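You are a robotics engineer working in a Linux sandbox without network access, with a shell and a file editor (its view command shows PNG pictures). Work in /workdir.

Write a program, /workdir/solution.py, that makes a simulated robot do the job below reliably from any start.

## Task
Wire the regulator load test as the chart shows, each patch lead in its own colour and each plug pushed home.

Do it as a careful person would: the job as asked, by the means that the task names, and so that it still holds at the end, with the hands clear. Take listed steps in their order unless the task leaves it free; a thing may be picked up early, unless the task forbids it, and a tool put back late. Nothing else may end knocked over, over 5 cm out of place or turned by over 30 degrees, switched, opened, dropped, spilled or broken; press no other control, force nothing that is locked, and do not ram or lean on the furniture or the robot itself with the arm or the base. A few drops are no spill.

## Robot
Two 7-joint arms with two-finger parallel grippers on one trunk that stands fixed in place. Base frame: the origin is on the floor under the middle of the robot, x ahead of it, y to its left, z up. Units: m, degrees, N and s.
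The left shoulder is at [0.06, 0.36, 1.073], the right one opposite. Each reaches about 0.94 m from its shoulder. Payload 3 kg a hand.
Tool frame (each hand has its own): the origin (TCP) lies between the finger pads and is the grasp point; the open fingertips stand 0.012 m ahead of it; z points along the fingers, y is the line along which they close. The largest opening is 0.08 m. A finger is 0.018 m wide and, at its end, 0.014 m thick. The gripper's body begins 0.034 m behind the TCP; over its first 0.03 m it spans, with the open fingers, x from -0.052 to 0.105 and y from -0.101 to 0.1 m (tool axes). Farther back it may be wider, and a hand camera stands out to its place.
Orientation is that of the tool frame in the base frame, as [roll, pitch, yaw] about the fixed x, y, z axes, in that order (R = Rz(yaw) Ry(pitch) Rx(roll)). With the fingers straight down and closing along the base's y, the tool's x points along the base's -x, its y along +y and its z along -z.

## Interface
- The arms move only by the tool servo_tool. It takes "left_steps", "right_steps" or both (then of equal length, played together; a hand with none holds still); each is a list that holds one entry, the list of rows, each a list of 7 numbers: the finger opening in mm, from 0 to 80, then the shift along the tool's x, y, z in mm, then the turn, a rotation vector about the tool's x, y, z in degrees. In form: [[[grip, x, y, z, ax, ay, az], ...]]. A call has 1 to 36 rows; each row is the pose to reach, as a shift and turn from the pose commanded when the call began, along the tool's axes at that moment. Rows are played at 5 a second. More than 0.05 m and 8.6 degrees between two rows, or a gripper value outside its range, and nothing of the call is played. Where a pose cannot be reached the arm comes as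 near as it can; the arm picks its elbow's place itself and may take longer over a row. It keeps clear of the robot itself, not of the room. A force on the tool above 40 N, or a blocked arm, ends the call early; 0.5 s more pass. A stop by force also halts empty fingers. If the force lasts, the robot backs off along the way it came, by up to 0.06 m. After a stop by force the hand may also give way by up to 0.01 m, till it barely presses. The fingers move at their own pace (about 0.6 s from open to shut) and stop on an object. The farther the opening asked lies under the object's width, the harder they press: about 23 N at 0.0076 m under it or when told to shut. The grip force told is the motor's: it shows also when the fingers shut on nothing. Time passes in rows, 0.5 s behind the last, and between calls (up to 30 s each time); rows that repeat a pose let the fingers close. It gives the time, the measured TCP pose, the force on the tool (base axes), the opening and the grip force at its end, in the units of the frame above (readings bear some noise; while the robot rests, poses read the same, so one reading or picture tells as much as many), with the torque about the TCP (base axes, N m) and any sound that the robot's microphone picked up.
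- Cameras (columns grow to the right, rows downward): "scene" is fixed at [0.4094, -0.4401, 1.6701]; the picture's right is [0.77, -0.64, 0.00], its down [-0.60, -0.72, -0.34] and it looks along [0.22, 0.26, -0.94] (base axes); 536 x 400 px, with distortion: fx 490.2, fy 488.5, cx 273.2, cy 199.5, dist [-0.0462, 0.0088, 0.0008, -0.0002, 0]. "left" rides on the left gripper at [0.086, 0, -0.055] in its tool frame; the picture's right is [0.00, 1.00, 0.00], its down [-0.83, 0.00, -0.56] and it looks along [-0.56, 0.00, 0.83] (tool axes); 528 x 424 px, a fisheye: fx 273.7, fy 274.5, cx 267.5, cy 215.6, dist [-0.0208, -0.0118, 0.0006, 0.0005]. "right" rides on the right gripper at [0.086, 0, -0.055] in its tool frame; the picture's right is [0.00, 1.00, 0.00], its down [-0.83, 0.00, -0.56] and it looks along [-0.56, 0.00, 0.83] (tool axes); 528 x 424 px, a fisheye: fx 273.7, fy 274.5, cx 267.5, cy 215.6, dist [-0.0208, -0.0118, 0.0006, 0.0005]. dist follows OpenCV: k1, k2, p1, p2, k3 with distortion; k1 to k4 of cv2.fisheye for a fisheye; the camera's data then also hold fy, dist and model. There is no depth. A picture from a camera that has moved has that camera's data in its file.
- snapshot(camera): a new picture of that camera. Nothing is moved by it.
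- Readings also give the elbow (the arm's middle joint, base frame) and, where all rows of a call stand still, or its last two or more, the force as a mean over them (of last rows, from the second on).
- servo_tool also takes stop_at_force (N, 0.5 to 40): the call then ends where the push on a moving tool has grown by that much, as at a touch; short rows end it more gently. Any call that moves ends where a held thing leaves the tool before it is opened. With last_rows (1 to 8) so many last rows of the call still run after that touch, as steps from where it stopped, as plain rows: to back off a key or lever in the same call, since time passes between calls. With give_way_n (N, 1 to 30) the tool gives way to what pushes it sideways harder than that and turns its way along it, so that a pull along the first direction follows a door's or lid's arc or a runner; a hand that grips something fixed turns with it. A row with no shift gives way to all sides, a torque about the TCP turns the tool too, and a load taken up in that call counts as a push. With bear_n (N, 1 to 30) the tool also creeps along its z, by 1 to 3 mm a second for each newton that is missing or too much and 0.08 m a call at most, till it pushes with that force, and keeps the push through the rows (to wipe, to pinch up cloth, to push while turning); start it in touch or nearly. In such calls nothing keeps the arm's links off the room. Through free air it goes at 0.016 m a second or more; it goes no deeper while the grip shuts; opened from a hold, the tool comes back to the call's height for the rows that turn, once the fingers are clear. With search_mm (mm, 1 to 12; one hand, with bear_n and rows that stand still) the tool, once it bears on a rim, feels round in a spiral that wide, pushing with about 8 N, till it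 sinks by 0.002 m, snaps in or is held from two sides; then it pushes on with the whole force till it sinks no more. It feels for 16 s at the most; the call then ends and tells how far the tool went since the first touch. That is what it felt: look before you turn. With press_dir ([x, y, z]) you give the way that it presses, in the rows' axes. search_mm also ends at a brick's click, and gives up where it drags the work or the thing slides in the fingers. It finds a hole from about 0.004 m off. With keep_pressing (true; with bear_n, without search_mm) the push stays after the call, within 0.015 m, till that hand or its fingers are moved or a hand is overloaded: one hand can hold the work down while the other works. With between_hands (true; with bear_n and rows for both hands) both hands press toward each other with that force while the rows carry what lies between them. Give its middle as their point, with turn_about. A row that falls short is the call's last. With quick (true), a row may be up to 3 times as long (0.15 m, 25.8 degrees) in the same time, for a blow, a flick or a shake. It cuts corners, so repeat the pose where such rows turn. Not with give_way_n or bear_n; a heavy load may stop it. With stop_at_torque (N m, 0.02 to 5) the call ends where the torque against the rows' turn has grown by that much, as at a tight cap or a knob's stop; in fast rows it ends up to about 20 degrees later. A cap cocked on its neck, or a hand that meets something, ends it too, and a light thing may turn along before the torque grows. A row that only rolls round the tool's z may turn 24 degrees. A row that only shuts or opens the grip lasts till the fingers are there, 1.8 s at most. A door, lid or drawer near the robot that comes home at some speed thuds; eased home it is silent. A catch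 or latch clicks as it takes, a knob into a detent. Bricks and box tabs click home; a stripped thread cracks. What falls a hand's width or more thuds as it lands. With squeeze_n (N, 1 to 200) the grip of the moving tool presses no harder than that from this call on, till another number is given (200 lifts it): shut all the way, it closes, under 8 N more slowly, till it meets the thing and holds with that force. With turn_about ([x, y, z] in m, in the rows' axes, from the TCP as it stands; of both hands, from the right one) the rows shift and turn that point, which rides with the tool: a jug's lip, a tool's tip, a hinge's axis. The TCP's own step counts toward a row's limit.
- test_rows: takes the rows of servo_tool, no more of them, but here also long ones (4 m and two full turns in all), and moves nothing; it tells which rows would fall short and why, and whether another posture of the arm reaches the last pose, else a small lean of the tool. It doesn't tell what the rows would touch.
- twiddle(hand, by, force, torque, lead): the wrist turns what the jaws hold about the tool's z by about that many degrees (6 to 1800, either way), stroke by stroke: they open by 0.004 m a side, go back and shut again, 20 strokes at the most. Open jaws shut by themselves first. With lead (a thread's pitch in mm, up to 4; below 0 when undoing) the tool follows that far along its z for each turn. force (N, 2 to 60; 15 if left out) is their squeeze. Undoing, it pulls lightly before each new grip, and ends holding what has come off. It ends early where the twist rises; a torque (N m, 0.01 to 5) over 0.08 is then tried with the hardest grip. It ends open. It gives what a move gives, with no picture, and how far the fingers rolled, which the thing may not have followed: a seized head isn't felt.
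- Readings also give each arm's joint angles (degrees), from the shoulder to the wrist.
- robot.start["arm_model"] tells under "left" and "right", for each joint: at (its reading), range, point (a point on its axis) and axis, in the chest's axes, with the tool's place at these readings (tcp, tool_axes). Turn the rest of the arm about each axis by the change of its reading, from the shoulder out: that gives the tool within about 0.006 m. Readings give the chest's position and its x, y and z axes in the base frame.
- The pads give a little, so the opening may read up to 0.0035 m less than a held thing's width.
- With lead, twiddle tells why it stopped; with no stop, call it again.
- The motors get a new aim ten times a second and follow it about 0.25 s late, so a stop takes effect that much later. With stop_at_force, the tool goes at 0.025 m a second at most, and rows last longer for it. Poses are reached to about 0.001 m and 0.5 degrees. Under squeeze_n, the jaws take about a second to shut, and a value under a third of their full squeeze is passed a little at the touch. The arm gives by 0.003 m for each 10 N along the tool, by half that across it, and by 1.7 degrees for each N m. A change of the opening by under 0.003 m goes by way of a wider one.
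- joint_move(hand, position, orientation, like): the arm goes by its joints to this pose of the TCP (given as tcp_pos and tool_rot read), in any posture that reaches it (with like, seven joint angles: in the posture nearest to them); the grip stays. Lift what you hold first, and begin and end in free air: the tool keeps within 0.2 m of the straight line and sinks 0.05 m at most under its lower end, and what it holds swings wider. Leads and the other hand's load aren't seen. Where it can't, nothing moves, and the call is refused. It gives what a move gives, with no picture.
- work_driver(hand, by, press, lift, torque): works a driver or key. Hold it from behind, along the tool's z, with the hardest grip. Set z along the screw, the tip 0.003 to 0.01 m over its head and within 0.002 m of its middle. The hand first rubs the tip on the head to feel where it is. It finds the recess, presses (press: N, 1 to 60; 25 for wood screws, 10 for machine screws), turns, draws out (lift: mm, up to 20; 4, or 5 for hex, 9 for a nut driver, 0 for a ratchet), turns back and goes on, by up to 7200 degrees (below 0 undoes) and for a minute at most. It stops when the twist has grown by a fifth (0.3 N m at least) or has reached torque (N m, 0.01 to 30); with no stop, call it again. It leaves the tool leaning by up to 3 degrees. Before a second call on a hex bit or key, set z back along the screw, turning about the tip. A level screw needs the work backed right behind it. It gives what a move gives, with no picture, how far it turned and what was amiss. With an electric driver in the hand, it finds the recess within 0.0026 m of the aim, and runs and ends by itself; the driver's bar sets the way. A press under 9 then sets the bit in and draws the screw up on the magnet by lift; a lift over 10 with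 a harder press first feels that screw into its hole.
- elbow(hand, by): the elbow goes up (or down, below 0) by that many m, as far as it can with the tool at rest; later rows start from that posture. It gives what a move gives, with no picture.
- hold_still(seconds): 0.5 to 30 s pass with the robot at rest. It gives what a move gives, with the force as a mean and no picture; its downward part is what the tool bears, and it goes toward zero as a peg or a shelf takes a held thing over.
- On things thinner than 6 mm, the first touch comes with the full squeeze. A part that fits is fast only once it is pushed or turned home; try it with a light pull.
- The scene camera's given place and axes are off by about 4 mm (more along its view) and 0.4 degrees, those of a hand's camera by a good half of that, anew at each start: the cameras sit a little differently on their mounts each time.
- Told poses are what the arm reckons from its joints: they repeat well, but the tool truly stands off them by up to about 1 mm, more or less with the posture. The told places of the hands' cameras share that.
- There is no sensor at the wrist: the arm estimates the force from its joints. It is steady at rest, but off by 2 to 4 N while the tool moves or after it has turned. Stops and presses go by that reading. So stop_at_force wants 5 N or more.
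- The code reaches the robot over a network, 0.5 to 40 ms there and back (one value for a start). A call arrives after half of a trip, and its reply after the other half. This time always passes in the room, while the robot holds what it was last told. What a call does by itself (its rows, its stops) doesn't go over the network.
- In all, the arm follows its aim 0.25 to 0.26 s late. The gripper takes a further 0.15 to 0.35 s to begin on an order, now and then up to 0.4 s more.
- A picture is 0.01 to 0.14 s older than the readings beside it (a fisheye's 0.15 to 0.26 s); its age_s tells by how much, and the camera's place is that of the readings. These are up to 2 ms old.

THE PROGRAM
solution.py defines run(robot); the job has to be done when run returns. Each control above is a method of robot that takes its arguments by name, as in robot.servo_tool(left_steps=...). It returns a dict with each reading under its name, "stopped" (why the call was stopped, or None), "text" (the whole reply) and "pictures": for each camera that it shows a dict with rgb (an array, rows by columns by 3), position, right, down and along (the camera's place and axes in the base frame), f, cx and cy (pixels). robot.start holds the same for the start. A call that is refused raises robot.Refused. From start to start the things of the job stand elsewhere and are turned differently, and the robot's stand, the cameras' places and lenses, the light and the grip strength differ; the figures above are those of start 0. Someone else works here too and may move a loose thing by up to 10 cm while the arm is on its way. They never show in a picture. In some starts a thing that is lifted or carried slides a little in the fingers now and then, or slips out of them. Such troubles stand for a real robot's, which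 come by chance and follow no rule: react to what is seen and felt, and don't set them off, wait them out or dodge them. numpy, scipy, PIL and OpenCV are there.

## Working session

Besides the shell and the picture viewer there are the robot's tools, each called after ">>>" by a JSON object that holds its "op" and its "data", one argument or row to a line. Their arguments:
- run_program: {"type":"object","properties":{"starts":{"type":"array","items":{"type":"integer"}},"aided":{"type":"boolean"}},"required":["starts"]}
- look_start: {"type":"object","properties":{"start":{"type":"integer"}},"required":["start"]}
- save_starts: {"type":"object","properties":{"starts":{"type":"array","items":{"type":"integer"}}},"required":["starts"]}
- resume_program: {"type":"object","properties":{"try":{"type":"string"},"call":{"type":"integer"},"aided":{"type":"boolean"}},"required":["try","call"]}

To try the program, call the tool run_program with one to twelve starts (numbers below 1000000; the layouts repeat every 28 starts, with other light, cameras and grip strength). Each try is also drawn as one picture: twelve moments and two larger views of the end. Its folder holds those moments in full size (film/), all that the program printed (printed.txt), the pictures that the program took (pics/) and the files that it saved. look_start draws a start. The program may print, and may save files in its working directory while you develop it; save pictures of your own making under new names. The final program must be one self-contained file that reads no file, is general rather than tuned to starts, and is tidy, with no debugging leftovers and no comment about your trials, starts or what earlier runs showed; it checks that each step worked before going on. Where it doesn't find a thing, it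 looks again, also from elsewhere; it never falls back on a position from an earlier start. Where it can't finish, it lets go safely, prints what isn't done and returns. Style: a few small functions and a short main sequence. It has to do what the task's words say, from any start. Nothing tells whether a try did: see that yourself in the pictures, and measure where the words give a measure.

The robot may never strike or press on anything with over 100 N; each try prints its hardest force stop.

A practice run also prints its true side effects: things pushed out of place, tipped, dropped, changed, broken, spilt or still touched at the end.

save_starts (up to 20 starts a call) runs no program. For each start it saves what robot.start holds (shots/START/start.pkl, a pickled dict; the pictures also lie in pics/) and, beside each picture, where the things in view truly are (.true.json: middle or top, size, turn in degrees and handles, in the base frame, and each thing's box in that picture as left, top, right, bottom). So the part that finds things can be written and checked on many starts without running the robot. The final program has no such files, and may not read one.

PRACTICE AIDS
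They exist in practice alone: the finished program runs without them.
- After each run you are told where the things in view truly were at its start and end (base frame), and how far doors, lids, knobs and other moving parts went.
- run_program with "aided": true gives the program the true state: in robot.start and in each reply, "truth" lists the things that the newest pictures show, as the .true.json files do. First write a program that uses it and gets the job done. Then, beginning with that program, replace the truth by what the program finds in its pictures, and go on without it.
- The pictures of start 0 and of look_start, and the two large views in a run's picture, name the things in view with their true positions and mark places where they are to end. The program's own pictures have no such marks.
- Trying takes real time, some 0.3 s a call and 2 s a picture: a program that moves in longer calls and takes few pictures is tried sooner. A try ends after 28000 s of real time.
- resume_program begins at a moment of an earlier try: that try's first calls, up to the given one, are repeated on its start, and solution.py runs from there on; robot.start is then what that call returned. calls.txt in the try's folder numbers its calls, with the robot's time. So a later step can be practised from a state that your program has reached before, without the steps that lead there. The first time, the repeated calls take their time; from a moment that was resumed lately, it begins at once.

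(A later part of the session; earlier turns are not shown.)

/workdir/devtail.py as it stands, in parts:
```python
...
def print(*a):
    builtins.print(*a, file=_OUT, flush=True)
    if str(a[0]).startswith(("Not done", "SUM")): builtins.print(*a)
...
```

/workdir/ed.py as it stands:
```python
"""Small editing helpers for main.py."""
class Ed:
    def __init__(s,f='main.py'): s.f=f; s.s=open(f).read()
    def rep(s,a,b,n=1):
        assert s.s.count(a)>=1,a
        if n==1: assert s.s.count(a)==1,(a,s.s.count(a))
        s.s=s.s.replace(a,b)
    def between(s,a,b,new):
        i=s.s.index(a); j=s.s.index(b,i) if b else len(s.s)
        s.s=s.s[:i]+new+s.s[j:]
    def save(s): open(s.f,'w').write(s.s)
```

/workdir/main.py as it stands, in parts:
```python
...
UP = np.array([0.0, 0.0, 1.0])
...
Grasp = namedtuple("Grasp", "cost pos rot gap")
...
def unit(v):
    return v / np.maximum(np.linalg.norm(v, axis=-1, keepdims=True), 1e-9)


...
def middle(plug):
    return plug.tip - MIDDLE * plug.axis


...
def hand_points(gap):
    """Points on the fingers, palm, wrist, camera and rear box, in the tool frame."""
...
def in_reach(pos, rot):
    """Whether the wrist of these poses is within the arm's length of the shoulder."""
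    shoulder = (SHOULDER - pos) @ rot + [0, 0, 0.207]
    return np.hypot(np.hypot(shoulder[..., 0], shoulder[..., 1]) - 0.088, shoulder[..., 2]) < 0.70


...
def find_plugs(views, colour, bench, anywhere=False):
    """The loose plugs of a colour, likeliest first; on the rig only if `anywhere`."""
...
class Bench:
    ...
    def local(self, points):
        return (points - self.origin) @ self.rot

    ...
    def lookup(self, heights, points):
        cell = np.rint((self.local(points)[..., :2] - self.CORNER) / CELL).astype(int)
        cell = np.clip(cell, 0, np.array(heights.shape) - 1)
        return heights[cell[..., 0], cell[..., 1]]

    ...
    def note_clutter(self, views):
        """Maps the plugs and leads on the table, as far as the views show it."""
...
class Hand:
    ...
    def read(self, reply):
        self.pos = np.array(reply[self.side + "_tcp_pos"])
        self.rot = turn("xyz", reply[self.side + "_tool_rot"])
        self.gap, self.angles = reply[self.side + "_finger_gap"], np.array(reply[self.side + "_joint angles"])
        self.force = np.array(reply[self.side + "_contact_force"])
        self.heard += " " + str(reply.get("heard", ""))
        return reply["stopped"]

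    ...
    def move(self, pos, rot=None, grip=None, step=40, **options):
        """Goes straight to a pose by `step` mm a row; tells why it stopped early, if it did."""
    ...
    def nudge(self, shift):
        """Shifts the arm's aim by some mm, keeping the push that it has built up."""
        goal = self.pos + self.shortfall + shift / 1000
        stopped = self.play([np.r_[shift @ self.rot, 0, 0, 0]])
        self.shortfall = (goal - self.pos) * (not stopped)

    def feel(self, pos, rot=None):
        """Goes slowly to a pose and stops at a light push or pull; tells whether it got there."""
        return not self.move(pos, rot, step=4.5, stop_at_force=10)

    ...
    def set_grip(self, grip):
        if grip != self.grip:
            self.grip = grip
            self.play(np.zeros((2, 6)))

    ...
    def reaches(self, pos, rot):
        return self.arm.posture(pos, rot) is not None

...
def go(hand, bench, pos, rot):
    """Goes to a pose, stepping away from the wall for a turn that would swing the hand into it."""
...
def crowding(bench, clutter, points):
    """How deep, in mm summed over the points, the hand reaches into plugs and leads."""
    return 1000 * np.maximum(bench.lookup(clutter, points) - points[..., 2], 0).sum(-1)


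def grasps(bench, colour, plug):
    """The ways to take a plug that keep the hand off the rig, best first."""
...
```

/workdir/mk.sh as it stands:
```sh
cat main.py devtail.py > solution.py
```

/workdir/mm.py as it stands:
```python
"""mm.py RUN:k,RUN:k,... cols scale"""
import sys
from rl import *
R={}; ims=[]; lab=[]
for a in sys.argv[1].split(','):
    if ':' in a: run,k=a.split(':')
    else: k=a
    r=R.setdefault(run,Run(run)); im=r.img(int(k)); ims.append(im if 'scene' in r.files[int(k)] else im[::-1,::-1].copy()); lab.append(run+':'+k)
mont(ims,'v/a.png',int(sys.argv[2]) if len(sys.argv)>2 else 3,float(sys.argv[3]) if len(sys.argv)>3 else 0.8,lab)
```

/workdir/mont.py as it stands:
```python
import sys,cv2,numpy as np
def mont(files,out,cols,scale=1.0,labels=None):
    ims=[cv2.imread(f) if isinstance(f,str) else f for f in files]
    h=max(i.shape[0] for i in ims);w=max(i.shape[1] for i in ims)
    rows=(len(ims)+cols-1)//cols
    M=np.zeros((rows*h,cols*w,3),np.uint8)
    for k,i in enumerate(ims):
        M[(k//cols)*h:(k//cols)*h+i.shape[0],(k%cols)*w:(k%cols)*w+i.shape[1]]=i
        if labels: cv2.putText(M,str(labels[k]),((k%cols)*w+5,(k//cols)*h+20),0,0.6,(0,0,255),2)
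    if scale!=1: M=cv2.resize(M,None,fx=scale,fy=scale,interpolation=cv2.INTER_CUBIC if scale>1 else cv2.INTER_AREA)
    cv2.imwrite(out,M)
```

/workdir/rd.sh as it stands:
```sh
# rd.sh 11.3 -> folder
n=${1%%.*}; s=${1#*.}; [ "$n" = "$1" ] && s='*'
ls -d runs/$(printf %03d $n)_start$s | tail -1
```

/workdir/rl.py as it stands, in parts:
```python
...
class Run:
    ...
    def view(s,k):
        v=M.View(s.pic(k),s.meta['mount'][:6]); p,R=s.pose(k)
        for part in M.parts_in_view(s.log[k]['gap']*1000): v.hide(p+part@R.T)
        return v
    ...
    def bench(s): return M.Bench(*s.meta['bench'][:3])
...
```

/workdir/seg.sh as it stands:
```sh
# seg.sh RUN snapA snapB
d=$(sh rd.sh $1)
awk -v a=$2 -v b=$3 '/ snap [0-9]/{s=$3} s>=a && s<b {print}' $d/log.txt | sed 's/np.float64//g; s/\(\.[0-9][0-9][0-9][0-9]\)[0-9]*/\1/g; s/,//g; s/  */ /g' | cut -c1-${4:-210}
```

```bash
cd /workdir && W=260 python3 at.py 51.1001,51.1002,51.1003,51.1004,51.1005,51.1006,51.1010,51.1011 | grep -v "] end"
```

```text
--- 51.1001
6 - [43-46] gre R(-105,72,757;11,-3)(-135,58,756;-9,-1) G0.2/g22/l51/t40 C.75 G-0.5/g22/l50/t40
7 - [47-50] gre R(-105,63,756;2,-2)(-135,54,756;-12,0) G0.8/g22/l80/t10 C.73 G0.1/g22/l80/t10
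--- 51.1002
1 - [13-14] bla R(-25,-237,762;134,17) rake
8 - [53-56] gre R(-80,40,757;-94,7) G4.2/g64/l87/t-10 C.76 G3.4/g65/l90/t0
9 - [57-60] gre R(-80,40,758;-74,-11) G4.8/g62/l90/t20 C.75 G3.9/g65/l80/t10
10 - [61-65] gre R(-80,37,758;-65,-12) G4.8/g44/l97/t10 C.75 G3.4/g34/l80/t10 BLOCKED:pick>look_closely>look_closely
13 - [78-79] blu R(-34,-230,774;72,53) rake
14 - [80-93] blu R(-31,-218,777;61,59) R(-29,-218,776;73,54) R(-30,-218,776;59,57) R(-30,-219,776;63,59) R(-28,-217,780;77,53) R(-29,-219,776;64,58) R(-30,-216,776;78,60) R R(-31,-214,778;-45,5) G4.3/g45/l93/t-10 C.39
15 - [94-95] blu R(-34,-228,771;51,41) rake
--- 51.1003
5 + [37-44] yel R(-120,-115,758;20,2) G0.1/g22/l48/t40 C.78 G-0.5/g22/l50/t40 lay H.56(-1.0)/.49(-0.6) pk6.6 push9:15.9:21S yel:.59/-/2.0 POP H.58(1.2)/.58(-0.7) pk7.0 push8:15.3:21S yel:.67/-/0.6
8 - [57-60] blu R(-89,-178,757;26,-6)(-89,-199,757;4,-1) G4.2/g22/l76/t20 C.74 G3.3/g22/l69/t20
9 - [61-64] blu R(-90,-179,757;26,-5)(-89,-199,757;0,-2) G4.1/g22/l72/t20 C.74 G3.4/g22/l70/t20
10 - [65-68] blu R(-88,-199,756;0,-2)(-89,-178,757;25,-6) G4.8/g22/l106/t-10 C.74 G4.0/g22/l100/t-10
11 - [69-72] blu R(-87,-202,757;2,-2)(-89,-178,757;25,-6) G4.6/g45/l93/t0 C.78 G4.1/g45/l80/t10
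12 - [73-76] blu R(-87,-201,757;13,-3)(-90,-176,757;31,-6) G4.5/g22/l93/t0 C.78 G3.8/g22/l90/t0
13 - [77-76] blu 
14 - [77-80] blu R(-87,-201,757;13,-2)(-91,-174,757;31,-6) G5.1/g64/l91/t10 C.75 G4.8/g65/l90/t0
--- 51.1004
1 - [13-18] bla R R(-37,58,772;-23,40) G1.3/g18/l60/t-10 C.38 G-0.6/g22/l43/t-10
2 - [19-22] bla R R(-34,66,765;-60,27) rake
8 - [53-56] gre R(-170,121,756;-8,-1)(-179,102,756;-25,-1) G3.5/g22/l41/t50 C.77 G2.8/g22/l40/t50
9 - [57-60] gre R(-170,122,757;-7,-2)(-179,101,756;-23,-1) G3.5/g22/l41/t50 C.76 G2.8/g22/l40/t50
10 - [61-64] gre R(-169,124,756;-10,-2)(-179,100,756;-23,-2) G4.1/g22/l72/t20 C.76 G3.4/g22/l70/t20
11 - [65-68] gre R(-179,99,756;-22,-1)(-169,124,756;-10,-2) G4.1/g22/l71/t20 C.77 G3.4/g22/l70/t20
13 - [75-76] gre POP H.49(-0.8)/.50(0.7) pk1.7,7.6 push10:15.8:23S gre:.65/-/1.0
--- 51.1005
8 - [55-58] blu R(-166,-235,756;-28,1)(-155,-221,756;-15,0) G3.5/g22/l40/t50 C.75 G2.8/g22/l40/t50
9 - [59-62] blu R(-155,-221,756;-15,0)(-166,-238,756;-27,-1) G4.1/g22/l70/t20 C.76 G3.4/g22/l70/t20
10 - [63-66] blu R(-155,-221,756;-15,0)(-166,-241,756;-26,0) G4.1/g22/l70/t20 C.75 G3.4/g22/l70/t20
11 - [67-70] blu R(-154,-219,757;-16,-1)(-165,-241,756;-26,-1) G4.5/g22/l41/t50 C.79 G3.8/g22/l40/t50
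12 - [71-74] blu R(-166,-243,755;-26,0)(-154,-219,756;-16,1) G4.6/g22/l99/t-10 C.74 G4.0/g22/l100/t-10
13 - [75-74] blu 
14 - [75-78] blu R(-165,-244,756;-26,0)(-154,-219,756;-16,-1) G4.7/g22/l100/t-10 C.74 G4.0/g22/l100/t-10
--- 51.1006
3 - [25-28] red R(-53,164,761;84,18) G1.4/g22/l72/t0 C.78
4 - [29-30] red R(-52,164,759;81,14) rake
--- 51.1010
5 - [37-40] yel R(-160,9,757;43,2) G2.1/g22/l68/t20 C.77 G2.6/g22/l70/t20
6 - [41-45] yel R(-160,9,757;43,2) G2.5/g27/l88/t0 C.79 G3.2/g34/l100/t-10 lay H.43(-8.2)/.43(-5.8) lay
7 - [46-51] yel R(-184,56,760;32,13) G3.5/g22/l37/t40 C.76 G1.3/g22/l71/t0 C.78 G3.1/g22/l65/t10
8 - [52-55] yel R(-171,63,757;33,1) G3.6/g22/l49/t40 C.76 G2.8/g22/l40/t50
9 - [56-57] yel POP H.53(0.1)/.52(1.7) pk5.9 push7:15.7:17S yel:.59/-/0.2
--- 51.1011
8 - [55-58] blu R(-111,-267,756;-21,0)(-130,-301,756;-26,1) G4.6/g45/l90/t0 C
9 - [59-62] blu R(-130,-302,755;-26,0) G4.9/g65/l90/t0 C
10 - [63-78] blu R R R R(-24,42,775;-170,46) R R R(-28,86,782;-160,43)(-23,79,775;123,23) R R R R R
11 - [79-84] blu R(-111,-267,756;-21,1)(-130,-301,756;-26,1) G4.7/g45/l49/t40 C.77 G4.5/g45/l50/t40 lay H.51(12.1)/.46(5.3) pk0.5,0.4,1.1,1.3 sea8.2 push6:21.0:10 push10:19.0:22 H.30(-2.2)/.30(23.8) lay
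13 - [91-92] blu POP H.48(-0.0)/.47(8.0) pk7.1 push13:15.8:24S blu:.53/-/0.0
```

```bash
cd /workdir && sh seg.sh 51.1005 58 59 170 | head -16; sh seg.sh 51.1004 60 61 170 | head -16; python3 mm.py 51.1005:58,62,51.1004:56,60,51.1003:60,51.1001:46 3 1.0
```

```text
 #552 snap 58
 close blue 0.75 [ 0.5594 -0.4519 0.7562] [-13.3 2. ]
 grasp cost 2.80 [ 0.5642 -0.453 0.7646] gap 22 lean 40 tilt 50
 #553 t815 servo [0.5644 -0.4527 0.7803] [-179.8 -50.1 166.8] F [-0.4 0.5 -1.1] gap 0.0219 q [-8 51 -4 87 4 92 0] {'stop_at_force': 12} 
 #554 t816 servo [0.5643 -0.4529 0.7773] [-179.7 -50.1 166.6] F [0.4 0.8 0.2] gap 0.0219 q [-8 51 -4 87 4 92 0] {'stop_at_force': 8} stopped in row 4 (right hand): the fo
 #555 t818 servo [0.5644 -0.4528 0.7773] [-179.8 -50.0 166.7] F [0.2 -0.7 1.7] gap 0.0219 q [-8 51 -4 87 4 92 0] {'stop_at_force': 14} stopped in row 7 (right hand): the 
 #556 t819 servo [0.5644 -0.4527 0.7772] [-179.6 -49.9 166.5] F [0.3 -1.6 5.7] gap 0.0219 q [-8 51 -4 87 4 92 0] 
 #557 t820 servo [0.5644 -0.4527 0.7773] [-179.8 -50.0 166.7] F [0.5 -1.3 0.6] gap 0.0519 q [-8 51 -4 87 4 92 0] 
 #558 t824 servo [0.5637 -0.4523 0.8387] [-179.8 -50.0 166.7] F [-0.9 0.0 -0.6] gap 0.0519 q [-7 44 -4 90 4 97 0] {'stop_at_force': 10} 
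 #559 t826 servo [0.5667 -0.4527 0.8601] [178.2 -35.1 171.1] F [0.5 2.1 0.1] gap 0.0519 q [-7 32 -4 104 3 79 -3] {'stop_at_force': 10} 
 #560 t827 joint [0.567 -0.4528 0.86] [178.3 -35.2 171.1] F [-0.6 0.2 1.5] gap 0.0519 q [-16 32 6 104 -2 79 0] 
 #561 t828 servo [0.5686 -0.4526 0.8799] [178.2 -20.1 174.0] F [0.4 1.5 -0.3] gap 0.0519 q [-16 21 6 118 -2 62 -2] {'stop_at_force': 10} 
 #562 t830 servo [0.5717 -0.4521 0.8991] [178.5 -4.9 176.9] F [-0.6 1.7 -0.6] gap 0.0519 q [-17 12 7 129 -1 43 -7] {'stop_at_force': 10} 
 #563 t832 servo [0.5754 -0.4526 0.9204] [-179.7 10.3 -179.9] F [-1.2 0.2 0.9] gap 0.0519 q [-18 6 8 140 2 24 -12] {'stop_at_force': 10} 
 #564 t833 servo [0.5752 -0.4527 0.9205] [-179.7 10.3 -179.9] F [-1.6 0.6 1.0] gap 0.0198 q [-18 6 8 140 2 24 -12] 
== blue ['IN +' 'IN -' 'LOAD +' 'METER A' 'METER COM' 'OUT +' 'SUPPLY +' 'SUPPLY -'] False
 #480 snap 60
 close green 0.76 [ 0.4831 -0.0811 0.7566] [-21.6 -3. ]
 grasp cost 2.80 [ 0.4878 -0.083 0.7646] gap 22 lean 40 tilt 50
 #481 t727 servo [0.4883 -0.0832 0.7806] [179.9 -50.0 158.5] F [1.2 -0.5 -0.8] gap 0.0218 q [1 45 23 106 18 71 33] {'stop_at_force': 12} 
 #482 t728 servo [0.4884 -0.0833 0.7763] [179.8 -50.0 158.5] F [-0.8 -1.0 2.5] gap 0.0218 q [1 46 22 105 18 71 32] {'stop_at_force': 8} stopped in row 3 (right hand): the
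 #483 t730 servo [0.4884 -0.0834 0.7763] [179.5 -49.8 158.7] F [1.2 -1.6 0.1] gap 0.0218 q [1 45 22 105 18 70 32] {'stop_at_force': 14} stopped in row 7 (right hand): the
 #484 t731 servo [0.4885 -0.0833 0.7764] [-179.8 -50.0 158.2] F [1.1 0.2 3.4] gap 0.0218 q [1 46 22 105 18 71 33] 
 #485 t733 servo [0.4886 -0.0833 0.7765] [-179.9 -50.0 158.3] F [0.1 1.1 -1.0] gap 0.0519 q [1 46 22 105 18 71 33] 
 #486 t736 servo [0.4877 -0.0835 0.8396] [-179.8 -50.0 158.2] F [1.0 -0.4 -1.5] gap 0.0519 q [0 38 24 108 20 76 34] {'stop_at_force': 10} 
 #487 t738 servo [0.4969 -0.0834 0.86] [177.4 -35.0 165.0] F [-1.4 0.5 0.2] gap 0.0519 q [2 29 24 115 14 65 33] {'stop_at_force': 10} 
 #488 t740 servo [0.5058 -0.0831 0.8797] [177.0 -20.1 170.3] F [1.6 -1.1 -0.4] gap 0.0519 q [5 21 23 122 8 54 33] {'stop_at_force': 10} 
 #489 t741 servo [0.5139 -0.083 0.8996] [178.0 -5.0 175.2] F [0.1 0.0 -1.3] gap 0.0519 q [9 14 22 129 -1 41 36] {'stop_at_force': 10} 
 #490 t743 servo [0.5231 -0.0844 0.9203] [-180.0 9.9 179.9] F [-0.8 0.2 0.4] gap 0.0519 q [12 9 18 135 -16 29 44] {'stop_at_force': 10} 
 #491 t744 servo [0.5233 -0.0844 0.9202] [179.9 10.2 179.9] F [0.6 0.2 2.0] gap 0.0197 q [12 9 18 135 -17 29 45] 
== green ['IN +' 'IN -' 'METER A' 'METER COM' 'SUPPLY +' 'SUPPLY -'] False
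 #492 t745 joint [0.5332 -0.1399 0.9399] [-179.9 -5.1 -179.9] F [-0.5 -0.5 1.3] gap 0.0197 q [19 8 5 128 2 48 23] 
```

View /workdir/v/a.png

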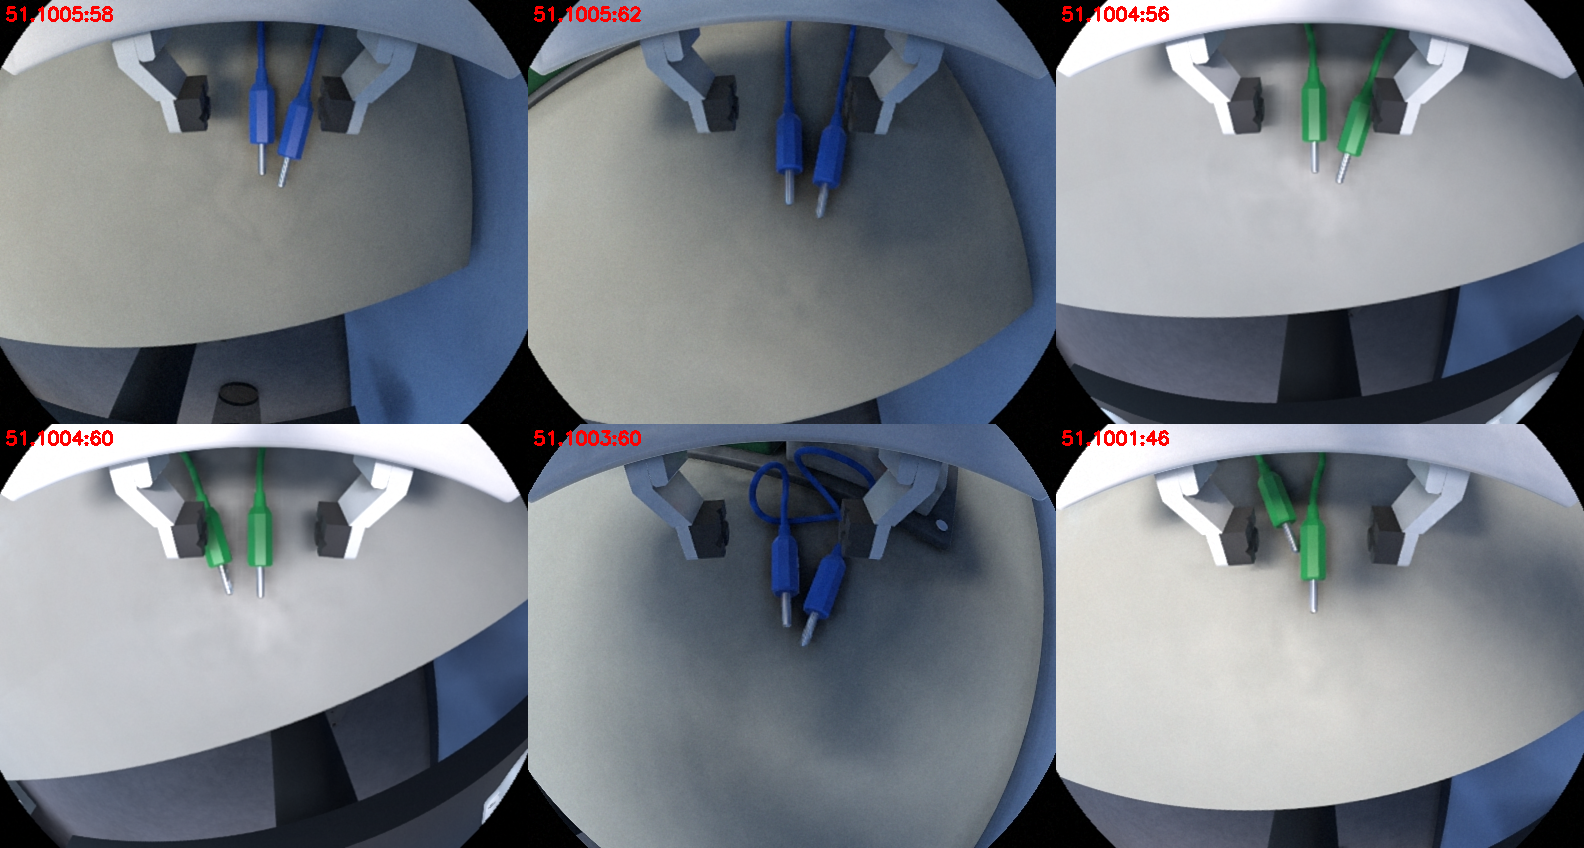

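```bash
cd /workdir && python3 mm.py 51.1011:57,58,51.1010:40,55,51.1002:56,80 3 1.0; grep -A3 "snap 58$" runs/051_start1011/log.txt | cut -c1-150; grep -B1 "snap 5[78]$" runs/051_start1011/log.txt | cut -c1-150
```

```text
    #523 snap 58
  close blue 0 [ 0.6537 -0.4474  0.757 ] [-18.8   2.4]
    #524 t765 servo [0.6522, -0.4433, 0.8404] [179.8, 0.2, 114.0] F [-0.4, 0.7, -0.8] gap 0.0444 q [2, 28, -10, 117, 8, 35, 53] {'stop_at_force': 10} 
    #525 t766 joint [0.652, -0.4389, 0.8406] [179.9, 0.2, 114.0] F [-1.5, 0.1, 0.4] gap 0.0444 q [-4, 28, -4, 117, 3, 35, 57]    
    #518 t753 hold_ [0.6517, -0.3427, 0.8489] [-179.8, -0.3, 114.1] F [-0.8, -0.8, 0.8] gap 0.0032 q [10, 26, -8, 118, 6, 36, 63] {'seconds': 0.6}   
    #519 snap 57
--
    #522 t762 hold_ [0.6522, -0.4429, 0.7893] [179.9, 0.2, 114.0] F [1.0, -1.2, 0.4] gap 0.0444 q [1, 35, -8, 116, 9, 30, 52] {'seconds': 0.6}   
    #523 snap 58
```

View /workdir/v/a.png

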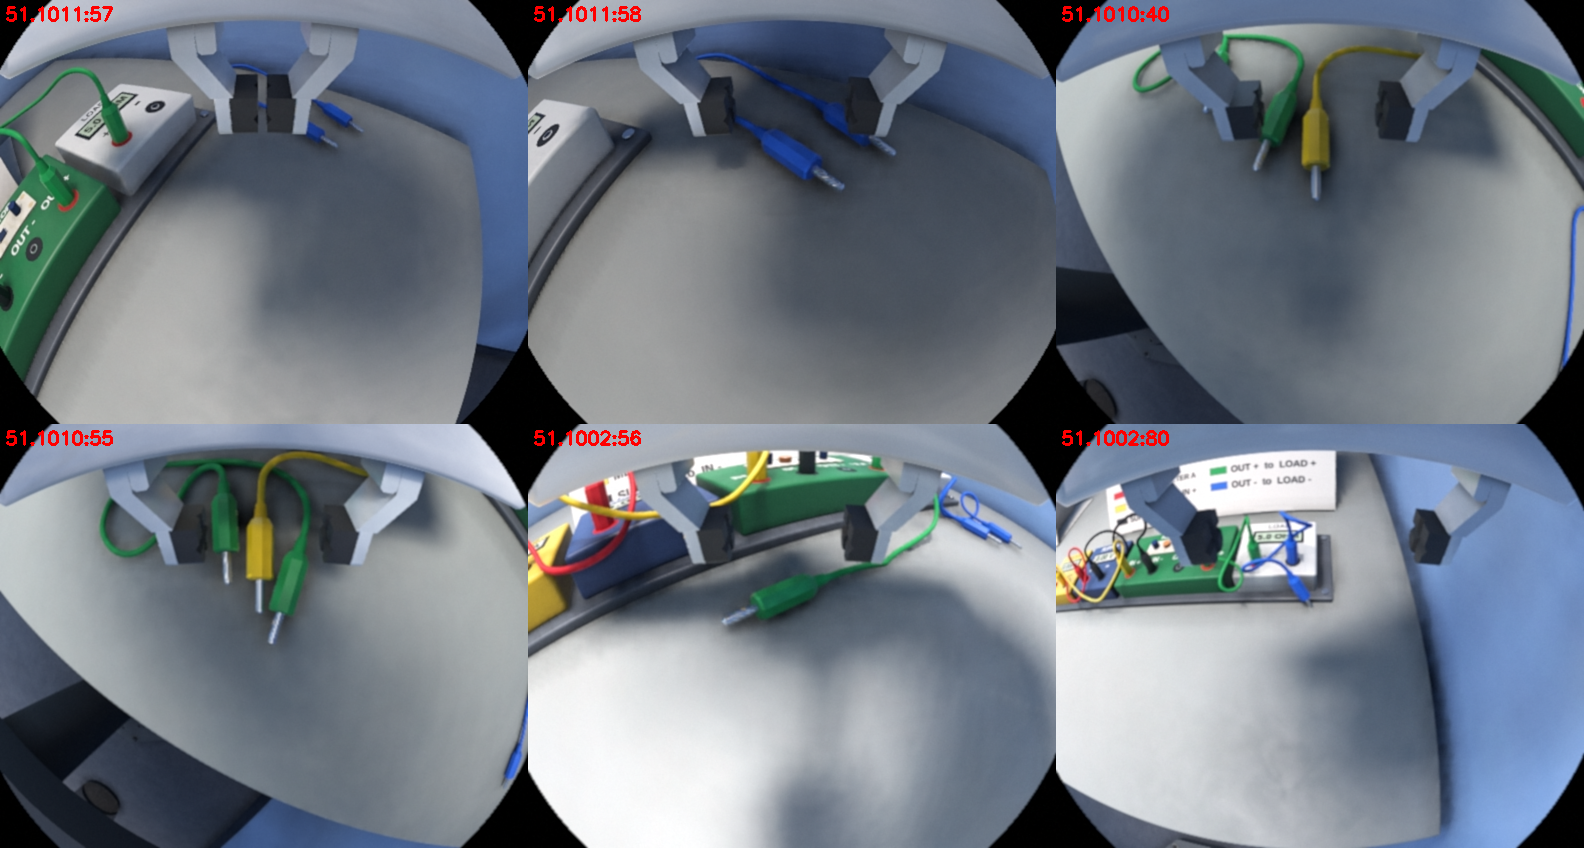

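```bash
cd /workdir && grep -c "run_up" main.py; python3 - <<'E'
from ed import Ed
e=Ed()
e.rep('''Grasp = namedtuple("Grasp", "cost pos rot gap")
''','''Grasp = namedtuple("Grasp", "cost pos rot gap via")  # via: where the fingers come down, over the plug or its lead
''')
e.rep('''def grasps(bench, colour, plug):
    """The ways to take a plug that keep the hand off the rig, best first."""
''','''def grasps(bench, colour, plug):
    """The ways to take a plug that keep the hand off the rig, best first; a crowded one is reached along its lead."""
''')
e.between('''            points = pos + np.vstack([hand_points(round(gap)), hand_points(14)]) @ rot.T
''','''    return sorted(free, key''','''            for run_up in (0, 0.02, 0.035, 0.05) if skew < 0.2 and abs(plug.axis[2]) < 0.3 else (0,):
                via = pos - run_up * unit(plug.axis * [1, 1, 0])
                points = via + np.vstack([hand_points(round(gap)), hand_points(14)]) @ rot.T
                if not in_reach(via, rot) or np.any(points[:, 2] <= bench.lookup(obstacles, points)):
                    break
                crowded = 3.5 * np.tanh(crowding(bench, clutter, points) / 50) + 5 * np.sqrt(run_up)
                free.append(Grasp(cost + 150 * abs(ahead) + (10 - play) / 20 + crowded, pos, rot, gap, via))
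                if crowded < 1.2:
                    break
''')
e.rep('''    hand.set_grip(4)
    go(hand, bench, next((pos for pos in beside if hand.reaches(pos, grasp.rot)), over), grasp.rot)
''','''    beside = next((pos for pos in beside if hand.reaches(pos, grasp.rot)), over)
    hand.set_grip(4 if abs((beside - over) @ aside) > 0.055 else 80)    # to see past the fingers or between them
    go(hand, bench, beside, grasp.rot)
''')
e.rep('''def close_on(hand, plug, grasp):
    """Lowers the fingers round a plug and shuts them, once more and lower if they miss it."""
    if hand.move(grasp.pos + 0.016 * UP, grasp.rot, grip=grasp.gap, step=4, stop_at_force=12):
        return False
''','''def slide_in(hand, grasp):
    """Brings the fingers down round a lead and along it to its plug, which wedges aside what lies next to it."""
    hand.move(grasp.via, grasp.rot, step=3, stop_at_force=8)
    height = min(hand.pos[2] + 0.001, grasp.pos[2] + 0.006)
    hand.feel(np.r_[(grasp.pos + 0.008 * unit(grasp.pos - grasp.via))[:2], height], grasp.rot)
    hand.feel(np.r_[grasp.pos[:2], height], grasp.rot)


def close_on(hand, plug, grasp):
    """Lowers the fingers round a plug and shuts them, once more and lower if they miss it."""
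    if hand.move(grasp.via + 0.016 * UP, grasp.rot, grip=grasp.gap, step=4, stop_at_force=12):
        return False
    if np.any(grasp.via != grasp.pos):
        slide_in(hand, grasp)
''')
e.rep('''            hand.nudge(-1.5 * UP)
            hand.set_grip(min(grasp.gap + 30, 80))    # a finger that rests on another plug draws it aside
''','')
e.rep('''        slide_in(hand, grasp)
''','''        print("  slide%d" % round(1000 * np.linalg.norm(grasp.via - grasp.pos)))  # DEV
        slide_in(hand, grasp)
''')
e.save()
E
cat > t20.py <<'E'
import numpy as np, main as M, time
from rl import Run
M.print=lambda *a: None
for tag,k,c in (('51.1005',55,'blue'),('51.1004',53,'green'),('51.1003',57,'blue'),('51.1001',43,'green'),('51.1010',37,'yellow'),('51.1010',52,'yellow'),('51.1011',55,'blue'),('42.183',60,'yellow')):
    r=Run(tag); b=r.bench(); 
    for line in open(r.d+'/log.txt'):
        if ' snap %d\n'%k in line: break
        if line.startswith('=='): b.plugged=set(eval(line[line.index('['):line.index(']')+1]))
    V=[r.view(k),r.view(k+1)]; b.note_clutter(V)
    for p in M.find_plugs(V,c,b):
        t=time.time(); G=M.grasps(b,c,p)
        print(tag,c,(b.local(M.middle(p))*1000).round(),len(G),'%.1fs'%(time.time()-t),[(round(float(g.cost),1),round(g.gap),round(np.degrees(np.arcsin(g.rot[2,0]))),round(1000*np.linalg.norm(g.via-g.pos))) for g in G[:4]])
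E
python3 t20.py
```

```text
0
51.1005 blue [-166. -235.  756.] 694 0.3s [(1.9, 22, 0, 35), (2.1, 18, 0, 35), (2.2, 22, -10, 35), (2.3, 18, -10, 35)]
51.1005 blue [-155. -221.  756.] 716 0.3s [(1.5, 22, 30, 35), (1.5, 22, 20, 35), (1.5, 18, 30, 35), (1.6, 18, 50, 20)]
51.1004 green [-170.  121.  756.] 721 0.4s [(0.8, 22, 50, 20), (0.9, 18, 50, 20), (1.0, 22, 40, 20), (1.1, 18, 40, 20)]
51.1004 green [-179.  102.  756.] 904 0.5s [(1.1, 22, 40, 35), (1.3, 18, 40, 35), (1.3, 22, 30, 35), (1.5, 22, 20, 35)]
51.1003 blue [ -89. -178.  757.] 292 0.3s [(1.4, 22, 20, 20), (1.6, 22, 10, 20), (1.6, 18, 20, 20), (1.8, 18, 10, 20)]
51.1003 blue [ -89. -199.  757.] 431 0.4s [(2.0, 22, 0, 35), (2.2, 22, -10, 35), (2.2, 18, 0, 35), (2.4, 18, -10, 35)]
51.1001 green [-105.   72.  757.] 386 0.2s [(0.8, 22, 20, 0), (0.8, 22, 10, 0), (0.9, 18, 20, 0), (1.0, 18, 10, 0)]
51.1001 green [-135.   58.  756.] 556 0.2s [(0.2, 22, 40, 0), (0.4, 22, 30, 0), (0.4, 18, 40, 0), (0.6, 18, 30, 0)]
51.1010 yellow [-160.    9.  757.] 751 0.4s [(1.7, 22, 20, 50), (1.9, 22, 10, 50), (1.9, 18, 20, 50), (2.1, 22, 0, 50)]
51.1010 yellow [-171.   63.  757.] 778 0.3s [(1.7, 22, 20, 50), (1.9, 22, 10, 50), (1.9, 18, 20, 50), (2.1, 22, 0, 50)]
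51.1011 blue [-111. -267.  756.] 202 0.2s [(4.7, 45, 0, 0), (4.7, 41, 0, 0), (5.1, 45, 20, 0), (5.1, 65, 0, 0)]
51.1011 blue [-130. -301.  756.] 68 0.2s [(4.9, 65, 0, 0), (5.1, 61, 0, 0), (5.9, 45, -10, 0), (5.9, 65, -10, 0)]
42.183 yellow [-148.  258.  757.] 678 0.3s [(1.7, 22, 10, 35), (1.9, 22, 0, 35), (1.9, 18, 10, 35), (2.1, 22, -10, 35)]
42.183 yellow [-139.  282.  755.] 517 0.3s [(1.7, 18, 10, 20), (1.9, 18, 0, 20), (1.9, 22, -10, 20), (1.9, 22, 0, 35)]
```

```bash
cd /workdir && sh mk.sh && python3 -c "import ast;ast.parse(open('solution.py').read())" && cp main.py main_v11.py
```

```text
(no output)
```

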